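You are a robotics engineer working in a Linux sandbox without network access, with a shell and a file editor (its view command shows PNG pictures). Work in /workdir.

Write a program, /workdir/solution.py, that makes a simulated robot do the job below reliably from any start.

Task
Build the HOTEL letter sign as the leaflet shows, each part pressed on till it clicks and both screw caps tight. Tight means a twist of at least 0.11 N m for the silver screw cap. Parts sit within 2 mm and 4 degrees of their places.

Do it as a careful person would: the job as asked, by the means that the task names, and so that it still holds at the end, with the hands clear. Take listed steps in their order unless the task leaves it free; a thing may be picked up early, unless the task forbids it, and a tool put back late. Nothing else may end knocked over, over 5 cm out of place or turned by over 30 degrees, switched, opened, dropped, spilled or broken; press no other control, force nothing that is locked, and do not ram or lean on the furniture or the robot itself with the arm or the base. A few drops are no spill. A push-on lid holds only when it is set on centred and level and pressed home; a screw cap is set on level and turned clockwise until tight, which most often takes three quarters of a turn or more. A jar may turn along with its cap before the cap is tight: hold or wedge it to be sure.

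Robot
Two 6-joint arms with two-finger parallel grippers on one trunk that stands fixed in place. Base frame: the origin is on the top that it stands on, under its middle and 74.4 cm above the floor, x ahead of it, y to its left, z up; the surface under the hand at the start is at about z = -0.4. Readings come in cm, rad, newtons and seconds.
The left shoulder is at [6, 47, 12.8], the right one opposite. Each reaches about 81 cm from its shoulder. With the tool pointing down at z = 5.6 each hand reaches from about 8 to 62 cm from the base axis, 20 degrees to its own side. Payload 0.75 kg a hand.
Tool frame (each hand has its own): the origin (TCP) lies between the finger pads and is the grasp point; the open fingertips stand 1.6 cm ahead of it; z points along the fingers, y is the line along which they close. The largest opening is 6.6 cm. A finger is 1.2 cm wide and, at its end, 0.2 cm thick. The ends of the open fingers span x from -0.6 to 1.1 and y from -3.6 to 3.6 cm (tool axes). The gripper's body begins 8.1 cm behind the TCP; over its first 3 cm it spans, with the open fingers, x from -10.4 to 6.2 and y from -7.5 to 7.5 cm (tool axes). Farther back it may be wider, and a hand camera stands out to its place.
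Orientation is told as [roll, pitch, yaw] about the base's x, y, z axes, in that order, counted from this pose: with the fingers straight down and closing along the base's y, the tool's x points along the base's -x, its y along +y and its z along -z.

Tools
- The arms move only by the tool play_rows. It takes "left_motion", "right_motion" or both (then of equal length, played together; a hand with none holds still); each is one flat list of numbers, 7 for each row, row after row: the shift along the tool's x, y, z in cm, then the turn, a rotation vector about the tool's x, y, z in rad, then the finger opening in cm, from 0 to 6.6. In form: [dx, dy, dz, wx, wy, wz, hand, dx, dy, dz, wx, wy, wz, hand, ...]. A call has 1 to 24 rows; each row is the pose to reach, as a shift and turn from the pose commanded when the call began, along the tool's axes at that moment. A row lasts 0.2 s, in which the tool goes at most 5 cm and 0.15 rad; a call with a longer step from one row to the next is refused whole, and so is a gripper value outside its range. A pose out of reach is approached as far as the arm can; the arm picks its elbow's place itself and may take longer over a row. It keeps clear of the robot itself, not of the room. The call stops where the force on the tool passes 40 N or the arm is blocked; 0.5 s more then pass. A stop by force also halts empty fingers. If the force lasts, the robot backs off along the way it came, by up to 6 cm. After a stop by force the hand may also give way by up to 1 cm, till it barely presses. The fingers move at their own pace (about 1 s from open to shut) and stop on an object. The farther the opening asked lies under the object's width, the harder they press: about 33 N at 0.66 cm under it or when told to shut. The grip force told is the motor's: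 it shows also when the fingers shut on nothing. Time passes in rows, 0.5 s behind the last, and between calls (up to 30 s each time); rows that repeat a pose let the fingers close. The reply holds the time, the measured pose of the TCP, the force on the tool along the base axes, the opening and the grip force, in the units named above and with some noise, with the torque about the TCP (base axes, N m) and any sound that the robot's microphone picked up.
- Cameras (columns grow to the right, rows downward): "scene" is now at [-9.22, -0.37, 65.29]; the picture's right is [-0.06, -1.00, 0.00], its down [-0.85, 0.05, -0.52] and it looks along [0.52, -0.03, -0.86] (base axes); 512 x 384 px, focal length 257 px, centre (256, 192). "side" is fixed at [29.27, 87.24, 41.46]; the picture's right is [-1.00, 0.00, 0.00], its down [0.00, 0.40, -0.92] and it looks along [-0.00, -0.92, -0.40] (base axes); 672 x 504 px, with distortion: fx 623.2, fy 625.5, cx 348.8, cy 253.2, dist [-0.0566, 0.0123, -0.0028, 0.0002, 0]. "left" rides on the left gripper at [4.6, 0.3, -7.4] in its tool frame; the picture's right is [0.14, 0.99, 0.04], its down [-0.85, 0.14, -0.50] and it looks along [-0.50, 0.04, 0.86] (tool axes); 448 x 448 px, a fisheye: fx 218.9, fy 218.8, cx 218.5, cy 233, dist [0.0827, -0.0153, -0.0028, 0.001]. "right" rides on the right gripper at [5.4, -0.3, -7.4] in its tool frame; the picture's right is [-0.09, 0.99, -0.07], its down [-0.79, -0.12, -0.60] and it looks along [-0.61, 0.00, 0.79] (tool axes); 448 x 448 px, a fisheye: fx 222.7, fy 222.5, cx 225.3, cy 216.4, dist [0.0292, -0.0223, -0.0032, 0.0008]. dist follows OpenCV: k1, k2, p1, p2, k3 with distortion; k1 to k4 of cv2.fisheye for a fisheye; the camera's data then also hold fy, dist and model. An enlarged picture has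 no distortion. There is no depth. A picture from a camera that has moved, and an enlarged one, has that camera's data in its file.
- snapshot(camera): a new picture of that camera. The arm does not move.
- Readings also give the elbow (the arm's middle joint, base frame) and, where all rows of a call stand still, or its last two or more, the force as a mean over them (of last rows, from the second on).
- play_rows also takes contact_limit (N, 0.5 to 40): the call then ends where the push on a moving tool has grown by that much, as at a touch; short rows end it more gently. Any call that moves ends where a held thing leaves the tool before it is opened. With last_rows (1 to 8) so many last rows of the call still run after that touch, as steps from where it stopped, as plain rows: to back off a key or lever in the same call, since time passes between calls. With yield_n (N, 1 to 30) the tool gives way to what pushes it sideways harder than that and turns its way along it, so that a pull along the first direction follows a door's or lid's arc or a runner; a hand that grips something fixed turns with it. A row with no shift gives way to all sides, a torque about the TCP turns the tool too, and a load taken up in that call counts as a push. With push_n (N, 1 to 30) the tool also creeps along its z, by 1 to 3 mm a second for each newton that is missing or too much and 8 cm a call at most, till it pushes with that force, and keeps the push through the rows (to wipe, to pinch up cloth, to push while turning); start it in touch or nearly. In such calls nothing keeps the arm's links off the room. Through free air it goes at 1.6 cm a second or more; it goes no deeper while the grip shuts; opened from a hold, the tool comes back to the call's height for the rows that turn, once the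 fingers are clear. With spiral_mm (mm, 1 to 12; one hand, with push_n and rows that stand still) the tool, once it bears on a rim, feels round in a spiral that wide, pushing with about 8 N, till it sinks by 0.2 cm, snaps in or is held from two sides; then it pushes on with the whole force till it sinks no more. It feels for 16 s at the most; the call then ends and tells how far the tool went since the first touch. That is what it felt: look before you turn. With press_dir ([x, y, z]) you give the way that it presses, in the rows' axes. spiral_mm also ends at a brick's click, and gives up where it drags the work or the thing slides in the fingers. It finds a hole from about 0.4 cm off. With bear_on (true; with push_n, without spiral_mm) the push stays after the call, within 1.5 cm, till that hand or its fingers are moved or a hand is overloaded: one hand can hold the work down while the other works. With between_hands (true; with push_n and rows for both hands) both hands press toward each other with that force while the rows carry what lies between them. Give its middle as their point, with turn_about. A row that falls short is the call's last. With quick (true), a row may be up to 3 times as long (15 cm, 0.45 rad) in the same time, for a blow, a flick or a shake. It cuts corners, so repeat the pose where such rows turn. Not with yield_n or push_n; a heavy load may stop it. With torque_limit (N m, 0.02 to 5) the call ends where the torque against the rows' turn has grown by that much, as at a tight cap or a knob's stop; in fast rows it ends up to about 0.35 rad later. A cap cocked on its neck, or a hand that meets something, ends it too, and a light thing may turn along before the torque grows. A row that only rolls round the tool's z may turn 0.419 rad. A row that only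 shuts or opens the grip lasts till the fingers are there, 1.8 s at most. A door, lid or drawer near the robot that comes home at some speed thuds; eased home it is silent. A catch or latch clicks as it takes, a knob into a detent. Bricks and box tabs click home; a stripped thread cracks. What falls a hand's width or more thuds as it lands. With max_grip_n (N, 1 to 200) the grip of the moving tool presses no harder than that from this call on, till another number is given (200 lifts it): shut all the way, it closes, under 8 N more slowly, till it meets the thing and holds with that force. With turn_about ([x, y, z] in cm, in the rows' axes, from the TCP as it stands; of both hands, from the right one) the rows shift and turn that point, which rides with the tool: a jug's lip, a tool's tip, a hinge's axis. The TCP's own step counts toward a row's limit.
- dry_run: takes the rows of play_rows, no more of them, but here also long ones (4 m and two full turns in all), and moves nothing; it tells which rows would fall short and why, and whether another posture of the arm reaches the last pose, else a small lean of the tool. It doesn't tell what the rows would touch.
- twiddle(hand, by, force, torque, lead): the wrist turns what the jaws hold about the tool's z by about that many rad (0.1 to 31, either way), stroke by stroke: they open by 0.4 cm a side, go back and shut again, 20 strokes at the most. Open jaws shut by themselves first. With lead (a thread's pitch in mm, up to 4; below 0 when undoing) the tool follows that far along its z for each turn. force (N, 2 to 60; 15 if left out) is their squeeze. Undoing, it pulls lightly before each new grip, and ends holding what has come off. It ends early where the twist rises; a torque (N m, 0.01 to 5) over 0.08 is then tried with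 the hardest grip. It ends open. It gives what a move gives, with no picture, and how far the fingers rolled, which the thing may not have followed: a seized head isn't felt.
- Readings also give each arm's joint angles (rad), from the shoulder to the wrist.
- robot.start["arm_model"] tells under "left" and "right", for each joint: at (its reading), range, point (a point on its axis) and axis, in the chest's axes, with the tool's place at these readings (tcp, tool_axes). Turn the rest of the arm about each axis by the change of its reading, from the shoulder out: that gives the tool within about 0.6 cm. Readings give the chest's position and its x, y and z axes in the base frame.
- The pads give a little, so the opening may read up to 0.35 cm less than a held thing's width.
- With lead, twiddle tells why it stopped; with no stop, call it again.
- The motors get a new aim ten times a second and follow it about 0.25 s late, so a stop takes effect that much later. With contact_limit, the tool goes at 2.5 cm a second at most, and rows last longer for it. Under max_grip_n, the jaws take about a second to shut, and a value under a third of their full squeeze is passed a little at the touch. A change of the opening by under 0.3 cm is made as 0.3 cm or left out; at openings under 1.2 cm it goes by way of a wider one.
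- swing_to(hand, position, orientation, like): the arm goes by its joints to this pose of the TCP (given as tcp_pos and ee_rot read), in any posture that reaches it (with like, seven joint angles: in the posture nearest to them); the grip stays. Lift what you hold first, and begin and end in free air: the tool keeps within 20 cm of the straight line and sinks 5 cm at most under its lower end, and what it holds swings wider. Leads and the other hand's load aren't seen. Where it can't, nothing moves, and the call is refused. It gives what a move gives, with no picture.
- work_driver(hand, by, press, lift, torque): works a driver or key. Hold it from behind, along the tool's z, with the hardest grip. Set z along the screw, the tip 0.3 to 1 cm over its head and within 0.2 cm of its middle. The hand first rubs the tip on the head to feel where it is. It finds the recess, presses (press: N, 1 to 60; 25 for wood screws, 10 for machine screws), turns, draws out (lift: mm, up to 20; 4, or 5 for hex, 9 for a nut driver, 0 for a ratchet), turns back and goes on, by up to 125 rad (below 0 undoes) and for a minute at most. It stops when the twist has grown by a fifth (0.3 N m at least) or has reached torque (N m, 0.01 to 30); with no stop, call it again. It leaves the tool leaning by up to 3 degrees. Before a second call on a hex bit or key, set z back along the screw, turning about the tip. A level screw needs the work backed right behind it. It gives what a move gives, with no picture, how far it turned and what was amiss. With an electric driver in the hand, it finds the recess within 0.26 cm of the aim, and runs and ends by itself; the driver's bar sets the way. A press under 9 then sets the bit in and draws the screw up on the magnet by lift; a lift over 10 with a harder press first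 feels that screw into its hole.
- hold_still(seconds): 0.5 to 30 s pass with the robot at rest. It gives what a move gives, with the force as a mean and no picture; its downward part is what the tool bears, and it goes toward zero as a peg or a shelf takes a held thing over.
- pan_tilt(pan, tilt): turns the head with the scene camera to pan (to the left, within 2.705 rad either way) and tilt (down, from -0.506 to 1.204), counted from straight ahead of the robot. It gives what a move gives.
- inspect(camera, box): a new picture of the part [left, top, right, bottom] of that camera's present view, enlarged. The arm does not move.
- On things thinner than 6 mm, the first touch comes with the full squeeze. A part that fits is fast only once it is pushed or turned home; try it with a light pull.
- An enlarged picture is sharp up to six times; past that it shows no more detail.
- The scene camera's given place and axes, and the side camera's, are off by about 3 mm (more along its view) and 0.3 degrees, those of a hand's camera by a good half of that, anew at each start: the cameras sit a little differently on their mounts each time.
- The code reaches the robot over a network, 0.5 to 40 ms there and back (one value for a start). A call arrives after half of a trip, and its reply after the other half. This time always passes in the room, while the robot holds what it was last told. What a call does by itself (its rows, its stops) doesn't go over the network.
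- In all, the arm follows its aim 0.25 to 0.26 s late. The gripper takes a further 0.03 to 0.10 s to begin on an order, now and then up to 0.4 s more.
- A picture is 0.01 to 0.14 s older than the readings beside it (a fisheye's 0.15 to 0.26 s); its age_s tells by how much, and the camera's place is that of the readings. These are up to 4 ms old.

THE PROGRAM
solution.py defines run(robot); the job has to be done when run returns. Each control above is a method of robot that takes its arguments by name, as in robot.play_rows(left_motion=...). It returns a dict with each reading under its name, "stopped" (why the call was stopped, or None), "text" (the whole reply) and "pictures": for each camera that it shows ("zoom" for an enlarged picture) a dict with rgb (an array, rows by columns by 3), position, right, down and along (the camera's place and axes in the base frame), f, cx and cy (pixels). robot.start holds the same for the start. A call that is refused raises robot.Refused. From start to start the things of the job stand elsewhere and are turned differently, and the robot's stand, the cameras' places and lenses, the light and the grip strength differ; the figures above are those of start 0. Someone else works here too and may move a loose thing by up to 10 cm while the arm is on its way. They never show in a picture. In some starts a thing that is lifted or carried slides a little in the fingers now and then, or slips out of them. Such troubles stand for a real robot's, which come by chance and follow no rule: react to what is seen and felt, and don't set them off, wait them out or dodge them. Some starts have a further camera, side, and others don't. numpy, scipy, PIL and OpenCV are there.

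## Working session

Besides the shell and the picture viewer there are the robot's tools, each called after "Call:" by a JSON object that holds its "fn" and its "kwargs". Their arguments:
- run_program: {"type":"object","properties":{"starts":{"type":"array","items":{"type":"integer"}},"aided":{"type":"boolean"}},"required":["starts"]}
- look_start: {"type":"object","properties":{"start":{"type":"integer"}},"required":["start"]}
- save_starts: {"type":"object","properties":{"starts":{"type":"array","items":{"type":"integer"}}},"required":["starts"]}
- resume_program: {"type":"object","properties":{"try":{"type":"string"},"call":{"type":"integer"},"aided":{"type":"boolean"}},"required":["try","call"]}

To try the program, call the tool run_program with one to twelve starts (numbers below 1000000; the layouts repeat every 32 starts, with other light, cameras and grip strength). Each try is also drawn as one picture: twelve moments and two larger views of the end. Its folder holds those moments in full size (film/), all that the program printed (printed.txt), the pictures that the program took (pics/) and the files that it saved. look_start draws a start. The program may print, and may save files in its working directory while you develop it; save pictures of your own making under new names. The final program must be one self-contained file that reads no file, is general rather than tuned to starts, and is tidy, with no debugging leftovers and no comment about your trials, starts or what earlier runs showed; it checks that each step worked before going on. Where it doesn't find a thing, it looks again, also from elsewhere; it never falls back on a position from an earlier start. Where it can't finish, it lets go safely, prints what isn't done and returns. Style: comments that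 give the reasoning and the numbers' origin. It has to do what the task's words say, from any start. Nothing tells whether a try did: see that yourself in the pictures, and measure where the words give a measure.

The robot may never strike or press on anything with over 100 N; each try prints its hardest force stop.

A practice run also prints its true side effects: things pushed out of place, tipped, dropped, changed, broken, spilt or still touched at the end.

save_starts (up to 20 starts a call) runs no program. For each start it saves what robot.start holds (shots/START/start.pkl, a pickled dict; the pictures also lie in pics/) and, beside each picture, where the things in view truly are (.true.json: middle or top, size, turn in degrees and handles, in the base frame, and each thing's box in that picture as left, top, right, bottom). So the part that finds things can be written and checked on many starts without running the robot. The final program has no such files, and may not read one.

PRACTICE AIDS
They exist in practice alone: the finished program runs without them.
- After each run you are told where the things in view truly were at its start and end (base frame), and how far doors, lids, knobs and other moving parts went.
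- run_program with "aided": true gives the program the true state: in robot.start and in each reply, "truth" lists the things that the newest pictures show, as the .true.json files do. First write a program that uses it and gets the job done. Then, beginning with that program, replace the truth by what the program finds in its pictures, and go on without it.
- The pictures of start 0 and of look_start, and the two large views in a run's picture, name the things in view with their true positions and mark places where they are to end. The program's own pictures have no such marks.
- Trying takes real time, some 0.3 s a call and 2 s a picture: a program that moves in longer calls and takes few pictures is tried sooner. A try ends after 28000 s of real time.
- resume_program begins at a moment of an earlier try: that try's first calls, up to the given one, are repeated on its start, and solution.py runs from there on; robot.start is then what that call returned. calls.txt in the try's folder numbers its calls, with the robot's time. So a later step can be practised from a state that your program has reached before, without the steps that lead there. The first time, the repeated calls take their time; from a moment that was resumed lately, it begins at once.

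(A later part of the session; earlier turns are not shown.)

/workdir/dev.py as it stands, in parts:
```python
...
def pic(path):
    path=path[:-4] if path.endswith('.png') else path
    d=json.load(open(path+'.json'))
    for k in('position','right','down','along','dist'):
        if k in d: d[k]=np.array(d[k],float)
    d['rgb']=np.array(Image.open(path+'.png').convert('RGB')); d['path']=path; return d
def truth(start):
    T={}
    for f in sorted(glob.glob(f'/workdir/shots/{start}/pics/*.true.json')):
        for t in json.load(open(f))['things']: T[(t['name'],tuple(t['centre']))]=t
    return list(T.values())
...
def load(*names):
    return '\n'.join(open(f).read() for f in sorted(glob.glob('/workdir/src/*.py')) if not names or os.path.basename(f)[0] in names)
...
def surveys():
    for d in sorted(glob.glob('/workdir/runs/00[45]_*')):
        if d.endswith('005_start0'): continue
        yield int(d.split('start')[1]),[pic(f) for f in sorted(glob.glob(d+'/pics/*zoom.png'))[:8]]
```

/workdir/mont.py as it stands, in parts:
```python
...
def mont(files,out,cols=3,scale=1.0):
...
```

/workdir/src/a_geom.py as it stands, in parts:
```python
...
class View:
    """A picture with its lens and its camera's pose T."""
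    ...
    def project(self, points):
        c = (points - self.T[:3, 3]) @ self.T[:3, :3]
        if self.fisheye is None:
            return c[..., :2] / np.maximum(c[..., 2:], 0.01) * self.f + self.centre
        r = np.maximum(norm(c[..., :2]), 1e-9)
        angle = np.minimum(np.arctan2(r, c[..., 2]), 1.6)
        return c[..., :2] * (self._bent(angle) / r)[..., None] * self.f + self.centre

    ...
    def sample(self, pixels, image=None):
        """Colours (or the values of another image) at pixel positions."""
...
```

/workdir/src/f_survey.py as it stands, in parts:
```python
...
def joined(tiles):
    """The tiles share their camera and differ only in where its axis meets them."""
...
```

```bash
cd /workdir && cat src/e_arm.py src/f_survey.py
```

```text
# A finger's cross-sections (x0, x1, inner y, outer y, z) in the tool's frame,
# y counted from half the opening; measured in the hand and side cameras'
# pictures. The fingers meet at their tips only.
FINGER = [(-0.15, 0.85, 0.0, 0.1, 1.55), (-0.7, 1.15, 0.15, 0.78, 0.05),
          (-1.82, 1.75, 0.46, 2.15, -3.0), (-2.4, 2.5, 0.6, 2.7, -4.6), (-2.4, 2.6, 0.6, 2.7, -8.1)]
TIP = np.array([0.35, 0.0, 1.55])                  # midway between the fingertips
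WIDEST = 6.6
# Each joint sticks until its aim is about this far away (measured in small steps).
DEAD_BAND = np.array([0.008, 0.02, -0.02, 0.008, 0.008, 0.012])


def finger_corners(opening, side):
    """The corners of one finger's cross-sections, inner ones first."""
    return np.array([[(x, side * (opening / 2 + y), z) for y in (y0, y1) for x in (x0, x1)]
                     for x0, x1, y0, y1, z in FINGER])


class Arm:
    """Moves one arm, and knows where its tool truly is."""

    def __init__(self, robot, name, eye):
        self.robot, self.name = robot, name
        start = robot.start
        self.chain = Chain(start["arm_model"][name], np.array(start["chest position"]))
        self.note(robot.hold_still(seconds=0.5))
        self.aim, self.opening = None, min(self.width, WIDEST)
        mount = inv(self.chain.tool(self.q)) @ self.snapshot().T
        self.calibration = Calibration(self.chain, mount, eye)

    def note(self, reply):
        self.reply = reply
        self.q = self.chain.angles(read_pose(reply, self.name))
        self.width = reply[self.name + "_gripper_width"]
        return reply

    @property
    def T(self):
        return self.calibration.poses(self.q)[0]

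    def snapshot(self):
        return View(self.robot.snapshot(camera=self.name)["pictures"][self.name])

    def find_mount(self):
        """Corrects the camera's place on the hand by the outline of the open fingers."""
        view = self.snapshot()
        view.T = self.calibration.mount
        lines = []
        for side in (-1, 1):
            tip, _, root = finger_corners(self.width, side)[:3]
            lines += [(tip[0], root[0], 20), (tip[3], root[3], 20), (tip[0], tip[1], 6)]
        points = np.vstack([a + np.linspace(0.12, 0.8, n)[:, None] * (b - a) for a, b, n in lines])
        tangents = np.vstack([[unit(b - a)] * n for a, b, n in lines])
        fit = match(view, np.eye(4), points, tangents, spread(0.2, 1e-4))
        if fit.score > 0.5:
            self.calibration.mount = inv(fit.T) @ view.T
        return fit.score > 0.5

    def picture(self):
        """A picture of the hand camera, without the fingers and the lens's black corners."""
        view = self.snapshot()
        view.T = self.calibration.mount
        view.usable[:] = 0
        cv2.circle(view.usable, np.int32(view.centre), int(1.2 * view.f[0]), 1, -1)
        for side in (-1, 1):
            corners = finger_corners(self.width, side)
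            for a, b in zip(corners, corners[1:]):
                slices = view.project(np.linspace(a, b, 5))
                for pair in zip(slices, slices[1:]):
                    cv2.fillConvexPoly(view.usable, cv2.convexHull(np.int32(np.vstack(pair).round())), 0)
        view.usable = cv2.erode(view.usable, np.ones((7, 7)), borderValue=0)
        view.T = self.calibration.poses(self.q)[1]
        return view

    def look(self, landmarks, others=()):
        """Takes a picture and finds the camera's pose from the things in it."""
        view = self.picture()
        view.T, covariance = self.calibration.expect(self.q)
        expected, origin = view.T, pose(view.T[:3, 3])
        T = origin
        for first in (True, False):
            points, tangents = visible_edges(view, landmarks, others)
            view.T, points = expected, points - origin[:3, 3]
            fit = (match(view, T, points, tangents, 2 * covariance) if first else
                   refine([(view, points, tangents)], T, origin, np.linalg.inv(2 * covariance), (3, 2, 2)))
            T = fit.T
            view.T = origin @ inv(T) @ expected
        view.fit, view.surprise = fit, gap(expected, view.T)
        if fit.score > 0.5:
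            self.calibration.learn(self.q, view.T, fit.information / 2)
        else:
            view.T = expected
        return view

    def sag(self, q):
        """How far gravity keeps each joint from its aim (fitted to the readings)."""
        upper, fore, hand = np.sin(q[1]), np.sin(q[1] + q[2]), self.chain.leverage(q)
        return np.array([0, 16 * upper + 11 * fore, 8.7 * fore, 0, 0, 0]) / 1000

    def swing(self, q):
        """Goes to an absolute pose, after which the robot's aim is known again."""
        aim = q - self.sag(q)
        T = self.chain.tool(aim)
        reply = self.robot.swing_to(hand=self.name, position=T[:3, 3].tolist(),
                                    orientation=list(map(float, roll_pitch_yaw(T))))
        self.aim = aim
        return self.note(reply)

    def play(self, aims, opening=None, **options):
        """Plays rows that lead through these joint aims."""
        self.opening = self.opening if opening is None else float(np.clip(opening, 0, WIDEST))
        for chunk in np.array_split(aims, (len(aims) + 23) // 24):
            back = inv(self.chain.tool(self.aim))
            steps = [back @ self.chain.tool(aim) for aim in chunk]
            rows = np.ravel([np.r_[step[:3, 3], turn_of(step), self.opening] for step in steps])
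            self.note(self.robot.play_rows(**{self.name + "_motion": rows.tolist()}, **options))
            self.aim = chunk[-1]
        return self.reply

    def line(self, aim, step=3.0):
        """The aims on the way to this one, in steps that a row allows."""
        size = gap(self.chain.tool(self.aim), self.chain.tool(aim))
        n = int(max(norm(size[:3]) / step, norm(size[3:]) / 0.12, abs(aim - self.aim).max() / 0.12)) + 1
        return list(np.linspace(self.aim, aim, n + 1)[1:])

    def go(self, T, opening=None, step=3.0):
        q = self.calibration.angles(T)
        aim = q - self.sag(q)
        return self.play(self.line(aim, step) + [aim], opening)

    def settle(self, T, within=0.08, tries=8):
        """Brings the tool to T. The aim swings through the joints' dead band and
        dies down, which leaves them near its middle; what remains is taken off the aim."""
        q = self.calibration.angles(T)
        aim = q - self.sag(q)
        fading = np.array([1.5, -1.3, 1.1, -0.9, 0.7, -0.5, 0])[:, None]
        for attempt in range(tries):
            self.play(self.line(aim, 1.0) + list(aim + fading * DEAD_BAND))
            miss = gap(self.T, T)
            if norm(miss * [1, 1, 0.5, 3, 3, 6]) < within:
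                break
            aim = aim + (q - self.q) / (attempt + 1.5)
        return attempt, miss


# --------------------------------------------------------------------------
# Finding things with the scene camera
# --------------------------------------------------------------------------

TABLE_Z = -0.4                                     # roughly, as the task gives it
MAT_Z = 0.8                                        # the wooden mat's thickness
BENCH = np.array([(68, 60, 3), (68, -56, 3), (4, 36, 0), (4, -36, 0), (30, 66, 0), (30, -60, 0)])


def panorama(robot):
    """Enlarged pictures of the whole bench, joined to one of about 15 px/cm."""
    robot.pan_tilt(pan=0, tilt=1.0)
    whole = View(robot.snapshot(camera="scene")["pictures"]["scene"])
    size = np.array(whole.rgb.shape[1::-1])
    tile = size / min(6, 1150 / whole.f[0])
    corners = np.clip(whole.project(BENCH), 0, size)
    low, high = corners.min(0), corners.max(0)
    lefts, tops = (np.linspace(low[k], high[k] - tile[k], int(np.ceil((high - low)[k] / tile[k])))
                   for k in (0, 1))
    return joined([robot.inspect(camera="scene", box=[x, y, x + tile[0], y + tile[1]])
                   ["pictures"]["zoom"] for y in tops for x in lefts])


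def joined(tiles):
    """The tiles share their camera and differ only in where its axis meets them."""
    centres = np.array([(tile["cx"], tile["cy"]) for tile in tiles])
    shifts = centres.max(0) - centres
    size = np.int32(shifts.max(0) + np.shape(tiles[0]["rgb"])[1::-1])
    total = 0
    for tile, shift in zip(tiles, shifts):
        rgb = np.asarray(tile["rgb"], np.float32)
        total = total + cv2.warpAffine(np.dstack([rgb, np.ones_like(rgb[..., 0])]),
                                       np.c_[np.eye(2), shift], size)
    view = View(dict(tiles[0], cx=centres[:, 0].max(), cy=centres[:, 1].max(),
                     rgb=total[..., :3] / np.maximum(total[..., 3:], 1e-6)))
    view.usable = cv2.erode(np.uint8(total[..., 3] > 0.5), np.ones((5, 5)), borderValue=0)
    return view


def find_plate(view):
    """The plate's pose and the kit's scale, or None. Also levels the view by the plate."""
    r, g, b = cv2.split(cv2.GaussianBlur(view.rgb, (0, 0), 1))
    blue = np.uint8((b > 1.25 * r) & (b > 1.15 * g))
    outlines = cv2.findContours(blue, cv2.RETR_EXTERNAL, cv2.CHAIN_APPROX_NONE)[0]
    if not outlines:
        return None
    top = TABLE_Z + MAT_Z + SIZE["plate_z"]
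    rim = view.on_level(max(outlines, key=cv2.contourArea)[:, 0], top)
    (x, y), (a, b), angle = cv2.minAreaRect(np.float32(rim[:, :2]))
    # One picture can't tell a small plate from a far one, so a plate of medium
    # size is fitted at the distance where it looks right, and then slid along
    # the line of sight, and scaled, until it lies on the mat.
    eye = view.T[:3, 3]
    middle = eye + ((x, y, top) - eye) * (2 * SIZE["plate_x"] + 0.3) / max(a, b)
    yaw = np.radians(angle if a > b else angle + 90)
    shape, fits = plate_shape().done(), []
    for turn in (0, np.pi):
        plate = Body(shape, flat(*middle, yaw + turn))
        plate.T = fit_body(view, plate, [], spread((0.3, 0.3, 0.8), 0.005, view.T)).T
        fits.append(fit_body(view, plate, [], spread(0.3, 0.01)))
    fit = max(fits, key=lambda f: f.score)
    if fit.score < 0.7:
        return None
    view.T = levelled(fit.T) @ inv(fit.T) @ view.T
    eye = view.T[:3, 3]
    scale = (top - eye[2]) / (fit.T[2, 3] - eye[2])
    return flat(*(eye + scale * (fit.T[:3, 3] - eye)), yaw_of(fit.T)), scale


def surroundings(plate, scale):
    """Boxes round the table, the leaflet, the head's pole and the arms' feet."""
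    def solid(T, *sides):
        return Body(Shape(1).box(*sides).done(), T, "room")
    table = raised(plate, -(SIZE["plate_z"] + SIZE["mat_z"]) * scale)
    leaflet = plate @ pose((0, SIZE["leaflet_y"] * scale, -1.3), (-SIZE["leaflet_lean"], 0, 0))
    x = SIZE["leaflet_x"] * scale
    things = [solid(table, -120, 120, -60, 80, -5, 0), solid(leaflet, -x, x, 0, 8, -5, 31),
              solid(pose(), -6, 5.5, -5.5, 5.5, -2, 3), solid(pose(), -12, 2.5, -3, 3, 0, 20)]
    for foot in (pose((6, 47, 0)), pose((6, -47, 0))):
        things += [solid(foot, -10.4, 10.4, -10.4, 10.4, -2, 2), solid(foot, -8, 8, -8, 8, 0, 18)]
    return things


def tints(rgb, grey):
    """How much (0 to 1) colours look like each kind of part, given the table's grey.

    In logarithms, green over blue is 0.2 to 0.4 on the mat and above 0.65 on a
    face; red over green is above 0.8 on the bar; red over blue is about 0.5 on
    the mat, -0.5 on the plate, and near 0 on what is white, grey or silver.
    """
    r, g, b = np.moveaxis(np.log((rgb + 10) / (grey + 10)), -1, 0)
    red, plain = ramp(r - g, 0.45, 0.7), ramp(abs(r - b), 0.38, 0.2)
    return dict(bar=red, face=ramp(g - b, 0.42, 0.6) * (1 - red), block=plain,
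                module=np.maximum(plain, ramp(g - b, 0.42, 0.6) * 0.5), cap=0.6 + 0.4 * plain)


def resting_turns(kind, letter, usual):
    """Orientations to try: on the faces a part is laid out on, or on the others."""
    sides = [pose(turn=t) for t in np.pi / 2 * np.array(
        [(0, 0, 0), (0, 1, 0), (1, 0, 0), (0, -1, 0), (-1, 0, 0), (2, 0, 0)])]
    first, then, step = dict(module=((0, 1), (2,), 10), bar=((0,), (), 2),
                             cap=((0,), (1,), 180 if usual else 12)).get(kind, ((0,), range(1, 6), 6))
    yaws = np.radians(np.arange(0, 360 if letter in ("T", "E", "L") else 180, step))
    return [flat(0, 0, 0, yaw) @ sides[i] for i in (first if usual else then) for yaw in yaws]


class Survey:
    """Searches a panorama for parts: first coarsely in a view from straight above."""

    DENSITY, TILE, MARGIN = 5, 70, 56              # px/cm; px; px, for half a bar

    def __init__(self, view, level):
        self.view, self.level = view, level
        eye = view.T[:3, 3]
        # 70 x 140 cm of the table, and the margin.
        size = np.array([10, 5]) * self.TILE + 2 * self.MARGIN
        cx, cy = size / 2 + self.DENSITY * (np.array([4, 36]) - eye[1::-1])
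        self.above = View(dict(rgb=np.zeros((1, 1, 3)), position=eye, right=(0, -1, 0),
                               down=(-1, 0, 0), along=-UP, cx=cx, cy=cy,
                               f=self.DENSITY * (eye[2] - level)))
        self.floor = self.above.on_level(np.stack(np.meshgrid(*map(np.arange, size)), -1), level)
        pixels = view.project(self.floor)
        rgb = view.sample(pixels, cv2.GaussianBlur(view.rgb, (0, 0), 1.0))
        self.free = view.shows(pixels)
        self.field = edge_field(rgb, 0.5)
        table = np.linspace((9, -30, 0), (9, 30, 0), 60)
        self.grey = np.median(view.sample(view.project(table)), 0)
        self.tints = tints(rgb, self.grey)

    def rule_out(self, bodies):
        """Blanks what these things hide, and their edges."""
        edges = self.above.project(visible_edges(self.view, bodies, spacing=1)[0])
        for pixel in np.int32(edges.round()):
            cv2.circle(self.field, pixel, 2, 0, -1)
        points = self.floor[self.free] + 0.1 * UP
        self.free[self.free] = ~np.concatenate([hidden(self.view.T[:3, 3], part, bodies)
                                                for part in np.array_split(points, 20)])

    def guesses(self, part, usual):
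        """Poses at which the part's outline and colour fit, best first."""
        tint = np.where(self.free, self.tints[part.kind], 0.3).astype(np.float32)
        field = self.field * self.free[..., None]
        n, found = self.TILE, []
        maps = np.stack([field[..., 0], field[..., 1], tint])
        windows = np.lib.stride_tricks.sliding_window_view(maps, (n, n), (1, 2))
        busy = (tint > 0.7) & (norm(field) > 0.15)
        turns = resting_turns(part.kind, part.letter, usual)
        for top, left in itertools.product(*(range(self.MARGIN, side - self.MARGIN, n)
                                             for side in tint.shape)):
            if busy[top - 10:top + n + 10, left - 10:left + n + 10].sum() < 10:
                continue
            middle = np.array([left, top]) + n // 2
            poses, scores = [], []
            for turn in turns:
                height = self.level - apply(turn, part.shape.points)[:, 2].min()
                poses.append(pose(self.above.on_level(middle, height)) @ turn)
                layers, spots, weights = self._template(part.at(poses[-1]))
                spots = spots - n // 2
                scores.append(np.tensordot(weights, windows[layers, spots[:, 1], spots[:, 0]], 1))
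            which, best = np.argmax(scores, 0), np.max(scores, 0)
            for row, column in np.argwhere(best == cv2.dilate(best, np.ones((9, 9)))):
                found.append((best[row, column], (left + column, top + row), poses[which[row, column]]))
        found.sort(key=lambda guess: -guess[0])
        kept = []
        for score, pixel, T in found[:40]:
            T = pose(self.above.on_level(pixel, T[2, 3]), T[:3, :3])
            if all(norm(gap(T, other)) > 0.8 for _, other in kept):
                kept.append((score - 1, T))
        return kept

    def _template(self, body):
        shape, R, points = body.shape, body.T[:3, :3], body.points()
        front = np.einsum("nfi,ni->nf", shape.normals @ R.T, self.above.T[:3, 3] - points) > 0
        keep = np.flatnonzero((front[:, 0] != front[:, 1]) | front.all(1) & (shape.kinds == OUTER))
        keep = keep[np.linspace(0, len(keep) - 1, 60).astype(int)]
        pixels, along = in_picture(self.above, points[keep], unit(shape.tangents[keep] @ R.T))
        inside = self.above.project(apply(body.T, shape.core[:16]))
        return (np.repeat([0, 1, 2], [60, 60, len(inside)]),
                np.int32(np.vstack([pixels, pixels, inside]).round()),
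                np.float32(np.r_[doubled(along).T.ravel() / 60, np.ones(len(inside)) / len(inside)]))


def fit_resting(view, body, others, shift, turn):
    """Fits a part that lies on something: level unless the ground under it is uneven.

    A picture tells distance poorly, so the part is slid along the line of
    sight until it touches the ground.
    """
    def grounded(T):
        way = (T[:3, 3] - view.T[:3, 3]) / (T[2, 3] - view.T[2, 3])
        points, low, high = apply(T, body.shape.points[::2]), -3.0, 6.0
        # Shrunk a little, so that what merely stands beside it doesn't count.
        points[:, :2] -= 0.2 * unit(points[:, :2] - T[:2, 3])
        for _ in range(9):
            rise = (low + high) / 2
            sunk = (ground(others, points + rise * way) > points[:, 2] + rise).sum() > 1
            low, high = (rise, high) if sunk else (low, rise)
        return pose(rise * way) @ T

    T = grounded(body.T)
    around = T[:3, 3] + 1.25 * body.shape.points[::3] @ T[:3, :3].T
    fits = [fit_body(view, body.at(grounded(levelled(T))), others,
                     spread((shift, shift, 0.01), (0.003, 0.003, turn)))]
    if np.ptp(ground(others, around)) > 0.2:
        fits.append(fit_body(view, body.at(T), others, spread((shift, shift, 0.01), (0.14, 0.14, turn))))
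    fit = fits[-1] if fits[-1].score > fits[0].score + 0.03 else fits[0]
    fit.T = grounded(fit.T)
    return fit
```

```bash
cd /workdir && cat dev.py t13.py x/devworld.py x/place.py mont.py
```

```text
import json,glob,pickle,numpy as np,cv2,os
from PIL import Image
from mont import mont
np.set_printoptions(precision=3,suppress=True,linewidth=170)
def pic(path):
    path=path[:-4] if path.endswith('.png') else path
    d=json.load(open(path+'.json'))
    for k in('position','right','down','along','dist'):
        if k in d: d[k]=np.array(d[k],float)
    d['rgb']=np.array(Image.open(path+'.png').convert('RGB')); d['path']=path; return d
def truth(start):
    T={}
    for f in sorted(glob.glob(f'/workdir/shots/{start}/pics/*.true.json')):
        for t in json.load(open(f))['things']: T[(t['name'],tuple(t['centre']))]=t
    return list(T.values())
def save(n,im): Image.fromarray(np.clip(im,0,255).astype(np.uint8)).save('/workdir/v/'+n+'.png')
def stitch(tiles):
    cx=max(t['cx'] for t in tiles); cy=max(t['cy'] for t in tiles)
    W=int(max(cx-t['cx'] for t in tiles))+512; H=int(max(cy-t['cy'] for t in tiles))+384
    acc=np.zeros((H,W,4),np.float32)
    for t in tiles:
        M=np.float32([[1,0,cx-t['cx']],[0,1,cy-t['cy']]])
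        acc+=cv2.warpAffine(np.dstack([t['rgb'],np.ones((384,512))]).astype(np.float32),M,(W,H))
    d=dict(tiles[0]); d.update(cx=cx,cy=cy,rgb=(acc[...,:3]/np.maximum(acc[...,3:],1e-6)).astype(np.uint8)); return d
def load(*names):
    return '\n'.join(open(f).read() for f in sorted(glob.glob('/workdir/src/*.py')) if not names or os.path.basename(f)[0] in names)
def draw(view,pts,k=2,im=None,col=(255,0,0)):
    if im is None: im=cv2.resize(view.rgb,None,fx=k,fy=k,interpolation=cv2.INTER_CUBIC).clip(0,255).astype('u1')
    for u in (view.project(pts)+.5)*k-.5:
        if 0<=u[0]<im.shape[1]-1 and 0<=u[1]<im.shape[0]-1: im[int(u[1]):int(u[1])+2,int(u[0]):int(u[0])+2]=col
    return im
def surveys():
    for d in sorted(glob.glob('/workdir/runs/00[45]_*')):
        if d.endswith('005_start0'): continue
        yield int(d.split('start')[1]),[pic(f) for f in sorted(glob.glob(d+'/pics/*zoom.png'))[:8]]
from dev import *
import time,sys
exec(load(*'abcf'))
P=pickle.load(open('plates.pkl','rb'))
crops=[]
for s,tiles in surveys():
    if sys.argv[1:] and str(s) not in sys.argv: continue
    v=joined(tiles); v.T,T,k=P[s]; S=kit_shapes(k); t0=time.time()
    B=[Body(S['plate',''],T,'plate'),Body(S['mat',''],T,'mat')]+surroundings(T,k)
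    sv=Survey(v,T[2,3]-1.1*k); sv.rule_out(B); TR=truth(s); line=''
    for kind,L,n in [('bar','',1)]+[(a,b,1) for a in('block','face') for b in 'EHOTL']+[('module','',5),('cap','',2)]:
        part=Body(S[kind,L],None,kind,L); G=sv.guesses(part,True); line+=L or ' '+kind[:2]
        for i,(sc,G0) in enumerate(G[:n+(n>1)]):
            f=fit_resting(v,part.at(G0),B,.25,.07)
            tr=[t for t in TR if kind in t['name'] and (not L or f' {L.lower()} ' in t['name'])]
            d=min([norm((f.T[:3,3]-t['centre'])[:2]) for t in tr],default=0)
            line+=' %d/%d%s'%(sc*100,f.score*100,'!' if d>1.5 else '') if not L or f.score<.85 or d>1.5 else ''
            if n>1:
                u=v.project(f.T[:3,3]).astype(int); w=View(dict(tiles[0],rgb=cv2.getRectSubPix(v.rgb,(73,73),u.astype(float)))); w.T=v.T; w.centre=v.centre-u+36; crops.append(draw(w,visible_edges(w,[part.at(f.T)],B,5)[0],2))
            if i<n:
                tl=np.degrees(norm(gap(f.T,levelled(f.T))))
                if tl>3: line+='(t%d)'%tl
                B.append(part.at(f.T)); sv.rule_out(B[-1:])
    print(s,round(time.time()-t0),line,[(t['name'][-7:],t['tilt']) for t in TR if t['tilt'] not in(0,90)],flush=True)
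    save('s%d'%s,draw(v,visible_edges(v,[b for b in B if b.kind!='room'])[0],1))
save('a',np.vstack([np.hstack(crops[i:i+9]) for i in range(0,len(crops),9)]))


import pickle, time
np.set_printoptions(precision=3,suppress=True,linewidth=200)
LOG=open('log.txt','w')
def log(*a): print(*a,file=LOG,flush=True)
def stitch(tiles):
    cx=max(t['cx'] for t in tiles); cy=max(t['cy'] for t in tiles)
    W=int(max(cx-t['cx'] for t in tiles))+512; H=int(max(cy-t['cy'] for t in tiles))+384
    acc=np.zeros((H,W,4),np.float32)
    for t in tiles:
        M=np.float32([[1,0,cx-t['cx']],[0,1,cy-t['cy']]])
        acc+=cv2.warpAffine(np.dstack([t['rgb'],np.ones((384,512))]).astype(np.float32),M,(W,H))
    d=dict(tiles[0]); d.update(cx=cx,cy=cy,rgb=(acc[...,:3]/np.maximum(acc[...,3:],1e-6)).astype(np.uint8)); return d
def draw(view,pts,name,k=2):
    im=cv2.resize(view.rgb*(.6+.4*view.usable[...,None]),None,fx=k,fy=k,interpolation=cv2.INTER_CUBIC).clip(0,255).astype('u1')
    for u in (view.project(pts)+.5)*k-.5:
        if 0<=u[0]<im.shape[1]-1 and 0<=u[1]<im.shape[0]-1: im[int(u[1]):int(u[1])+2,int(u[0]):int(u[0])+2]=(255,0,0)
    cv2.imwrite(name+'.jpg',im[...,::-1],[1,95])
def fit_body(v,b,others,cov):
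    T0=b.T
    p,t=visible_edges(v,[b],others); f=match(v,b.T,apply(inv(b.T),p),t@b.T[:3,:3],cov); b=b.at(f.T)
    p,t=visible_edges(v,[b],others); return refine([(v,apply(inv(b.T),p),t@b.T[:3,:3])],b.T,T0,np.linalg.inv(cov),(3,2,2))
def devworld(robot):
    robot.swing_to(hand='right',position=[25,-47,26],orientation=[0,0,0])
    robot.swing_to(hand='left',position=[25,47,26],orientation=[0,0,0])
    robot.pan_tilt(pan=0,tilt=1.0)
    r=robot.snapshot(camera='scene'); p=r['pictures']['scene']; T=r['truth']
    z=min(6,1150/p['f']); w,h=512/z,384/z
    u=View(p).project(np.array([[62,56,3],[62,-52,3],[8,36,0],[8,-36,0],[25,50,0],[25,-50,0]]))
    lo,hi=u.min(0),u.max(0)
    nx,ny=int(np.ceil((hi[0]-lo[0])/w)),int(np.ceil((hi[1]-lo[1])/h))
    v=View(stitch([robot.inspect(camera='scene',box=[x,y,x+w,y+h])['pictures']['zoom'] for y in np.linspace(lo[1],hi[1]-h,ny) for x in np.linspace(lo[0],hi[0]-w,nx)]))
    bar=[t for t in T if 'bar' in t['name']][0]; k=bar['size'][0]/18
    S=kit_shapes(k); z=bar['foot_top_z'][0]+1.1*k
    im=cv2.GaussianBlur(v.rgb,(0,0),1)
    m=((im[...,2]>im[...,0]*1.25)&(im[...,2]>im[...,1]*1.15)).astype('u1')
    c=max(cv2.findContours(m,cv2.RETR_EXTERNAL,cv2.CHAIN_APPROX_NONE)[0],key=cv2.contourArea)[:,0]
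    (x,y),(w,h),a=cv2.minAreaRect(v.on_level(c,z)[:,:2].astype('f4'))
    pl=Body(S['plate',''],flat(x,y,z,np.radians(a if w>h else a+90)%np.pi-np.pi),'plate')
    pl.T=fit_body(v,pl,[],spread((.5,.5,.001),(.005,.005,.01))).T
    f=fit_body(v,pl,[],spread(.3,.01)); pl.T=f.T; log('plate',f.score,pl.T[:3,3],pl.T[:2,2],k)
    C=levelled(pl.T)@inv(pl.T); pl.T=C@pl.T; v.T=C@v.T
    B=[pl]
    for t in T:
        w=t['name'].split(); kind=w[-1]; L=w[2].upper() if len(w)==4 else ''
        if t['tilt']: continue
        c=np.array(t['centre'])-[0,0,0.23 if kind=='block' else 0]+[0,0,pl.T[2,3]-z]
        B.append(Body(S[kind,L],flat(*c,np.radians(t['yaw'])),kind,L))
    for b in B[1:]:
        f=fit_body(v,b,[],spread((.5,.5,.001),(.001,.001,.02))); b.T=f.T; b.score=f.score
    log([round(b.score,2) for b in B[1:]])
    return v,B,k,S

def run(robot):
    v,B,k,S=devworld(robot); pl=B[0]
    arm=Arm(robot,'left',v.T[:3,3]); n=[0]
    def look(tag,held=None,show=False):
        L=[b for b in B if b is not held]
        h=arm.look(L,[held] if held else []); n[0]+=1
        log(n[0],tag,round(h.fit.score,2),int(h.fit.count),h.surprise[:3])
        return h
    def show(h,tag): draw(h,visible_edges(h,B)[0],'%02d%s'%(n[0],tag))
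    P=apply(pl.T,[-12,-2,0])
    D=lambda p,yaw=0,lean=0:pose(p,spun('z',yaw)@spun('y',lean)@DOWN)
    arm.swing(arm.chain.angles(D(P+[0,0,20]))); arm.find_mount(); look('high')
    K=np.array([43,265,227,10,37,10.])*80
    def side(p):
        s=View(robot.start['pictures']['side']); u=s.project(p); robot.inspect(camera='side',box=[u[0]-56,u[1]-50,u[0]+56,u[1]+34])
    def job(b,seat,c,w,depth):
        Gs=[pose(np.array(c)*k,spun('z',a)@DOWN)@pose(-TIP) for a in(np.pi/2,-np.pi/2)]
        G=min(Gs,key=lambda G:max(abs(arm.chain.angles(T@G)[5]) for T in(b.T,seat)))
        arm.go(raised(b.T@G,6),6.6); arm.go(raised(b.T@G,3.5)); h=look('pre')
        f=fit_body(h,b,[o for o in B if o is not b],spread((.15,.15,.03),(.005,.005,.03))); log(' part',round(f.score,2),int(f.count),gap(b.T,f.T)); b.T=f.T
        arm.go(raised(b.T@G,1.6),w*k+1); arm.settle(raised(b.T@G,1.6),.15); arm.settle(b.T@G,.12)
        r=arm.play([arm.aim],0); log(' grip',arm.width,w*k,r['left_grasp_force'])
        if abs(arm.width-w*k)>.3: arm.go(raised(b.T@G,6)); return
        H=inv(G); arm.go(raised(b.T@G,6),step=1.5); arm.go(raised(seat@G,6))
        for i in range(2):
            arm.settle(raised(seat,depth+.35)@inv(H),.15 if i==0 else .08); b.T=arm.T@H; h=look('over',b); b.T=arm.T@H
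            f=fit_body(h,b,[],spread((.15,.05,.15),(.03,.05,.02),arm.T)); log(' held',round(f.score,2),int(f.count),gap(H,inv(arm.T)@f.T),f.error); H=inv(arm.T)@f.T; b.T=f.T
        T=seat@inv(H); C=raised(T,depth)
        off=lambda:gap(np.eye(4),inv(seat)@arm.T@H)-[0,0,depth,0,0,0]
        q=arm.calibration.angles(C); J=arm.chain.jacobian(q,apply(arm.chain.tool(q),TIP)); a0=q-arm.sag(q); down=np.linalg.solve(J,[0,0,-1,0,0,0])
        heard=None
        for m in 'C'*10+'A'*5+'R'*5+'BBB':
            arm.go(raised(C,.5)); arm.settle(raised(C,.15),.1,2); o0=off(); t0=arm.reply['t']
            if m=='C': a=arm.aim+[0,.013+.5/-J[2,1],0,0,0,0]; r=arm.play(list(np.linspace(arm.aim,a,5)[1:])+[a])
            if m=='A': r=arm.play([a0+down*d+DEAD_BAND*(-1)**i*1.1 for i,d in enumerate(np.linspace(-.1,.45,16))]+[a0+down*.6]*2)
            if m=='R': a=arm.aim+[0,.013+.4/-J[2,1],0,0,0,0]; r=arm.play(list(np.linspace(arm.aim,a,4)[1:])+[a+(J[0]*np.cos(i*1.3)+J[1]*np.sin(i*1.3))*(1+i*.13)/K for i in range(18)]+[a]*2)
            if m=='B': r=arm.play([arm.aim]*2,push_n=8,spiral_mm=4)
            heard=r.get('heard'); o=off()
            log('  ',m,'from %.2f %.2f %.2f to %.2f %.2f %.2f yaw %.3f'%(*o0[:3],*o[:3],o[5]),'F',r['left_contact_force'],round(r['t']-t0,1),r['stopped'] or '',*[l for l in r['text'].split('\n') if not l.startswith(('left','right','chest','head','t:'))])
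            if m=='B': arm.aim=arm.q-arm.sag(arm.q)+J[2]*-8/K
            if heard: break
            if m=='B': arm.go(raised(C,1)); arm.swing(arm.calibration.angles(raised(C,1)))
        if not heard:
            arm.settle(raised(C,.15),.1,2); r=arm.play([arm.aim]*2,push_n=22,spiral_mm=4); log('  end',r['stopped'],r.get('heard'),off()); arm.aim=arm.q-arm.sag(arm.q)+J[2]*-r['left_contact_force'][2]/K
        aim=arm.q-arm.sag(arm.q); arm.play(arm.line(aim,1)+[aim]); arm.play([aim]*2,w*k+.8); arm.go(raised(T,3),step=1); arm.swing(arm.calibration.angles(raised(T,3))); arm.play([arm.aim]*3,6.6)
        b.T=seat; h=look('after',b); f=fit_body(h,b,[o for o in B if o is not b],spread(.15,.03)); log(' final',round(f.score,2),int(f.count),gap(np.eye(4),inv(seat)@f.T),f.error); b.T=f.T; show(h,'after')
        arm.go(raised(T,6)); return True
    sh=arm.chain.shoulder; far=lambda b:norm((b.T[:3,3]-sh)[:2])
    M=sorted([b for b in B if b.kind=='module'],key=far)
    F=min([b for b in B if b.kind=='face' and norm((apply(pl.T,[slot_x(LETTERS.index(b.letter)),1.4,0])-sh)[:2])<56],key=far); L=F.letter; i=LETTERS.index(L); log(L,far(F))
    s=SIZE
    any(job(m,pl.T@pose(np.array([slot_x(i),s['row_y'],s['module_z']/2-s['slot_z']])*k),(0,0,0.1),1.2,.46) for m in M)
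    cx,w={'H':(0,5.6),'O':(0,5.6),'T':(0,1.9),'E':(-.3,5),'L':(-1.85,1.9)}[L]
    job([b for b in B if b.kind=='block' and b.letter==L][0],pl.T@pose(np.array([(i-2)*s['pitch'],s['row_y'],1.1])*k),(cx,0,-.1),w,.9)
    if far(F)<58: job(F,pl.T@pose(np.array([(i-2)*s['pitch'],s['row_y'],2.7])*k),(cx,0,-.15),w,.5)
#!/usr/bin/env python3
import sys,numpy as np,cv2,os
from PIL import Image
def mont(files,out,cols=3,scale=1.0):
    ims=[]
    for f in files:
        im=np.array(Image.open(f).convert('RGB')) if isinstance(f,str) else f
        if scale!=1: im=cv2.resize(im,None,fx=scale,fy=scale,interpolation=cv2.INTER_CUBIC if scale>1 else cv2.INTER_AREA)
        im=np.ascontiguousarray(im)
        if isinstance(f,str):
            t=os.path.basename(f)[:-4]
            cv2.putText(im,t,(3,14),0,0.5,(0,0,0),3); cv2.putText(im,t,(3,14),0,0.5,(255,255,0),1)
        ims.append(im)
    h=max(i.shape[0] for i in ims); w=max(i.shape[1] for i in ims)
    rows=(len(ims)+cols-1)//cols
    M=np.zeros((rows*h,min(cols,len(ims))*w,3),np.uint8)
    for k,i in enumerate(ims): M[k//cols*h:k//cols*h+i.shape[0],k%cols*w:k%cols*w+i.shape[1]]=i
    Image.fromarray(M).save(out)
if __name__=='__main__':
    mont(sys.argv[4:],sys.argv[1],int(sys.argv[2]),float(sys.argv[3]))
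```

View /workdir/start0/pics/000_scene.png

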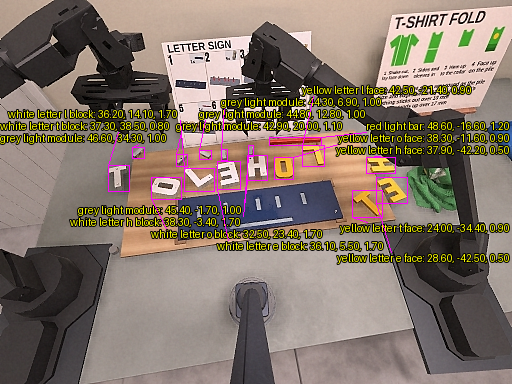

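```bash
cd /workdir && time python3 t13.py && ls v | head -50
```

```text
0 13  ba 81/91EHOTLE(t8)H(t7)OTL mo 62/94 55/44! 54/85 54/92 50/19! 50/8! ca 58/78 33/59 29/47 [(' h face', 7), (' e face', 8)]
1 10  ba 68/56EHOTLEHOTL mo 58/82 58/79 57/86 55/90 54/43! 53/69 ca 59/72 58/75 37/55 []
11 7  ba 78/88EHOTLEHOTL mo 61/87 53/37! 53/94 53/40! 52/37! 52/97 ca 67/66 37/55 36/75 []
17 8  ba 83/92EHOT(t12)LEH(t7)OTL mo 60/63 56/43! 55/68 51/66 51/96 49/78 ca 63/82 54/71 43/50 [('t block', 13), (' h face', 7)]
2 13  ba 84/90EHOTLEH(t9)OTL mo 63/92 58/79 53/64 43/97 39/40! 39/47! ca 50/85 37/60 30/51 [(' h face', 9)]
3 13  ba 80/65EHOTLEHOTL mo 57/30! 55/35! 54/96 51/77 50/20! 46/17! ca 42/70 41/69 34/62 []
30 13  ba 76/65E(t8)HOTLEHOTL mo 58/96 44/69 44/94 44/91 44/14! 41/57! ca 62/87 38/52 37/46 [('e block', 9)]
7 8  ba 84/88EHOT(t7)LEHOTL mo 62/81 57/88 51/60 50/72 50/4! 48/14! ca 53/80 34/37 33/55 [(' module', 20), ('t block', 7)]
24 8  ba 79/61EHOTLE(t10)HOTL mo 63/96 57/69 51/11! 50/46! 49/48! 46/39! ca 60/66 53/67 41/45 [(' e face', 10)]
5 13  ba 84/89EHOTLEHOTL mo 62/50 60/67 51/31! 48/44! 48/97 48/95 ca 61/77 57/77 37/58 []
8 13  ba 85/72EHOTLEHOTL mo 58/14! 56/24! 55/96 54/52! 51/94 48/96 ca 41/77 36/50 34/43 []
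a.png
b.png
c.png
m0.png
s0.png
s1.png
s11.png
s17.png
s2.png
s24.png
s3.png
s30.png
s5.png
s7.png
s8.png
sc0.png
sc1.png
sc2.png
sc3.png
real	2m8.794s
user	3m52.474s
sys	0m0.332s
```

View /workdir/v/s1.png

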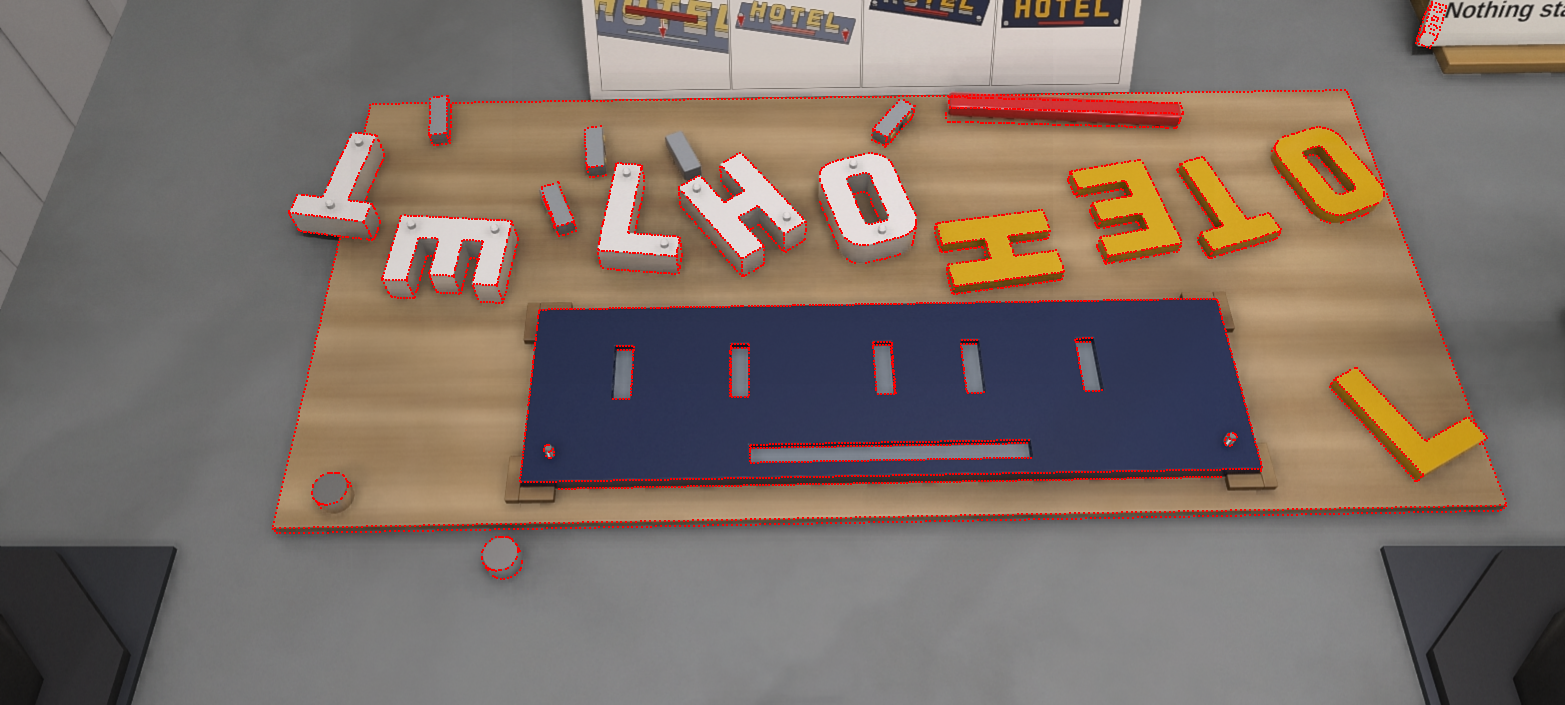

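```bash
cd /workdir && cat > t14.py <<'E'
from dev import *
exec(load(*'abcf'))
ims=[]
for s in range(32):
    p=pic(glob.glob(f'shots/{s}/pics/*scene.png')[0]); v=View(p)
    X,Y=np.meshgrid(np.arange(80,0,-.4),np.arange(-20,-85,-.4),indexing='ij')
    im=v.sample(v.project(np.dstack([X,Y,0*X]))).astype('u1')
    im[::25]//=2; im[:,::25]//=2
    cv2.putText(im,str(s),(3,14),0,.5,(255,255,0),1); ims.append(im)
mont(ims,'v/a.png',8)
E
python3 t14.py; python3 - <<'E'
import sys; sys.path.insert(0,'/workdir')
from dev import *
print(set(t['name'] for s in range(32) for t in truth(s)))
print(truth(1)[0])
E
```

```text
{'grey light module', 'white letter h block', 'yellow letter o face', 'yellow letter t face', 'red light bar', 'white letter e block', 'yellow letter h face', 'white letter o block', 'white letter t block', 'yellow letter l face', 'white letter l block', 'yellow letter e face'}
{'name': 'grey light module', 'centre': [50.1, 25.4, 1.0], 'size': [1.2, 3.8, 1.4], 'yaw': 109.0, 'tilt': 90, 'foot_top_z': [0.4, 1.6], 'box': [163, 404, 196, 418]}
```

View /workdir/v/a.png

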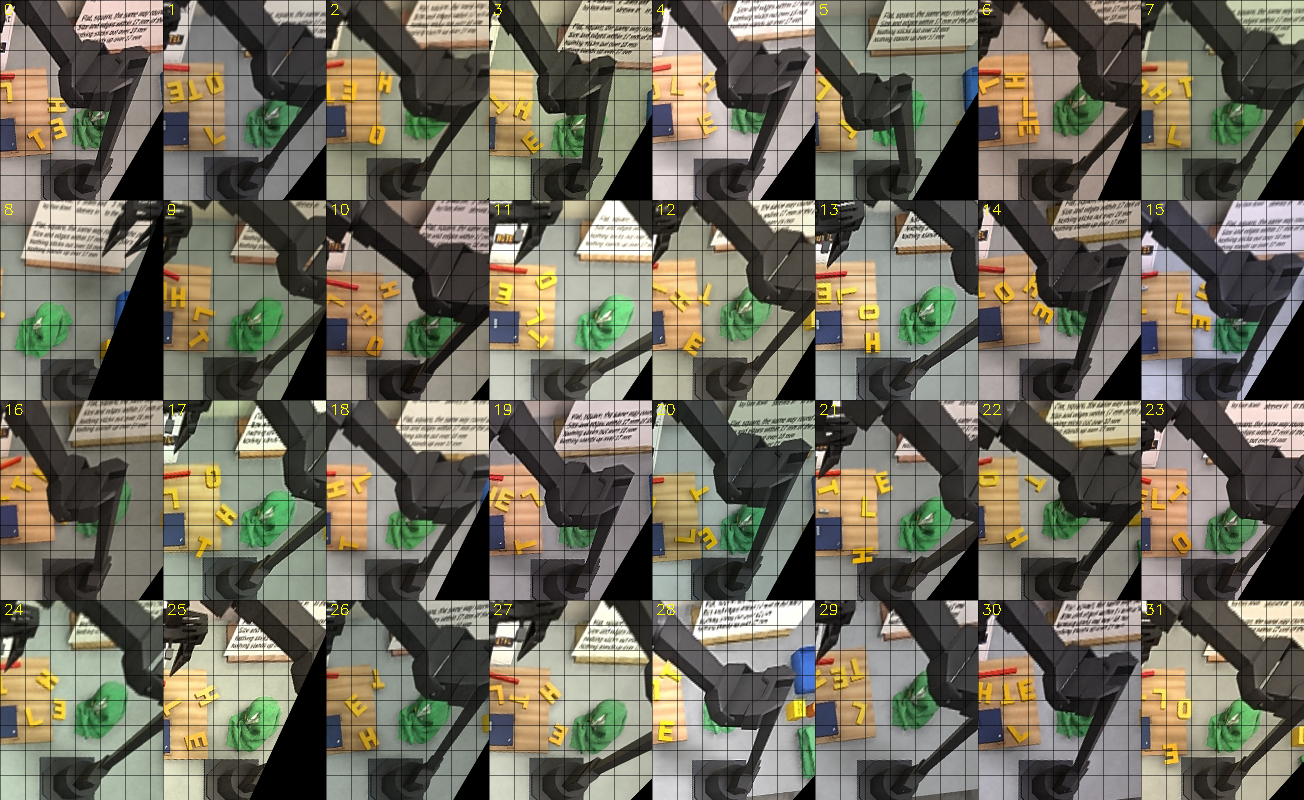

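```bash
cd /workdir && cat > t14.py <<'E'
from dev import *
exec(load(*'abcf'))
P=pickle.load(open('plates.pkl','rb')); ims=[]
for s,tiles in surveys():
    v=joined(tiles)
    for t in truth(s):
        if 'module' in t['name']:
            u=v.project(np.array(t['centre'])); im=cv2.resize(cv2.getRectSubPix(v.rgb,(70,70),u),None,fx=1.8,fy=1.8,interpolation=cv2.INTER_CUBIC).clip(0,255).astype('u1')
            cv2.putText(im,'%d t%d'%(s,t['tilt']),(3,14),0,.45,(0,0,255),1); ims.append(im)
mont(ims,'v/a.png',10)
E
python3 t14.py
```

```text
(no output)
```

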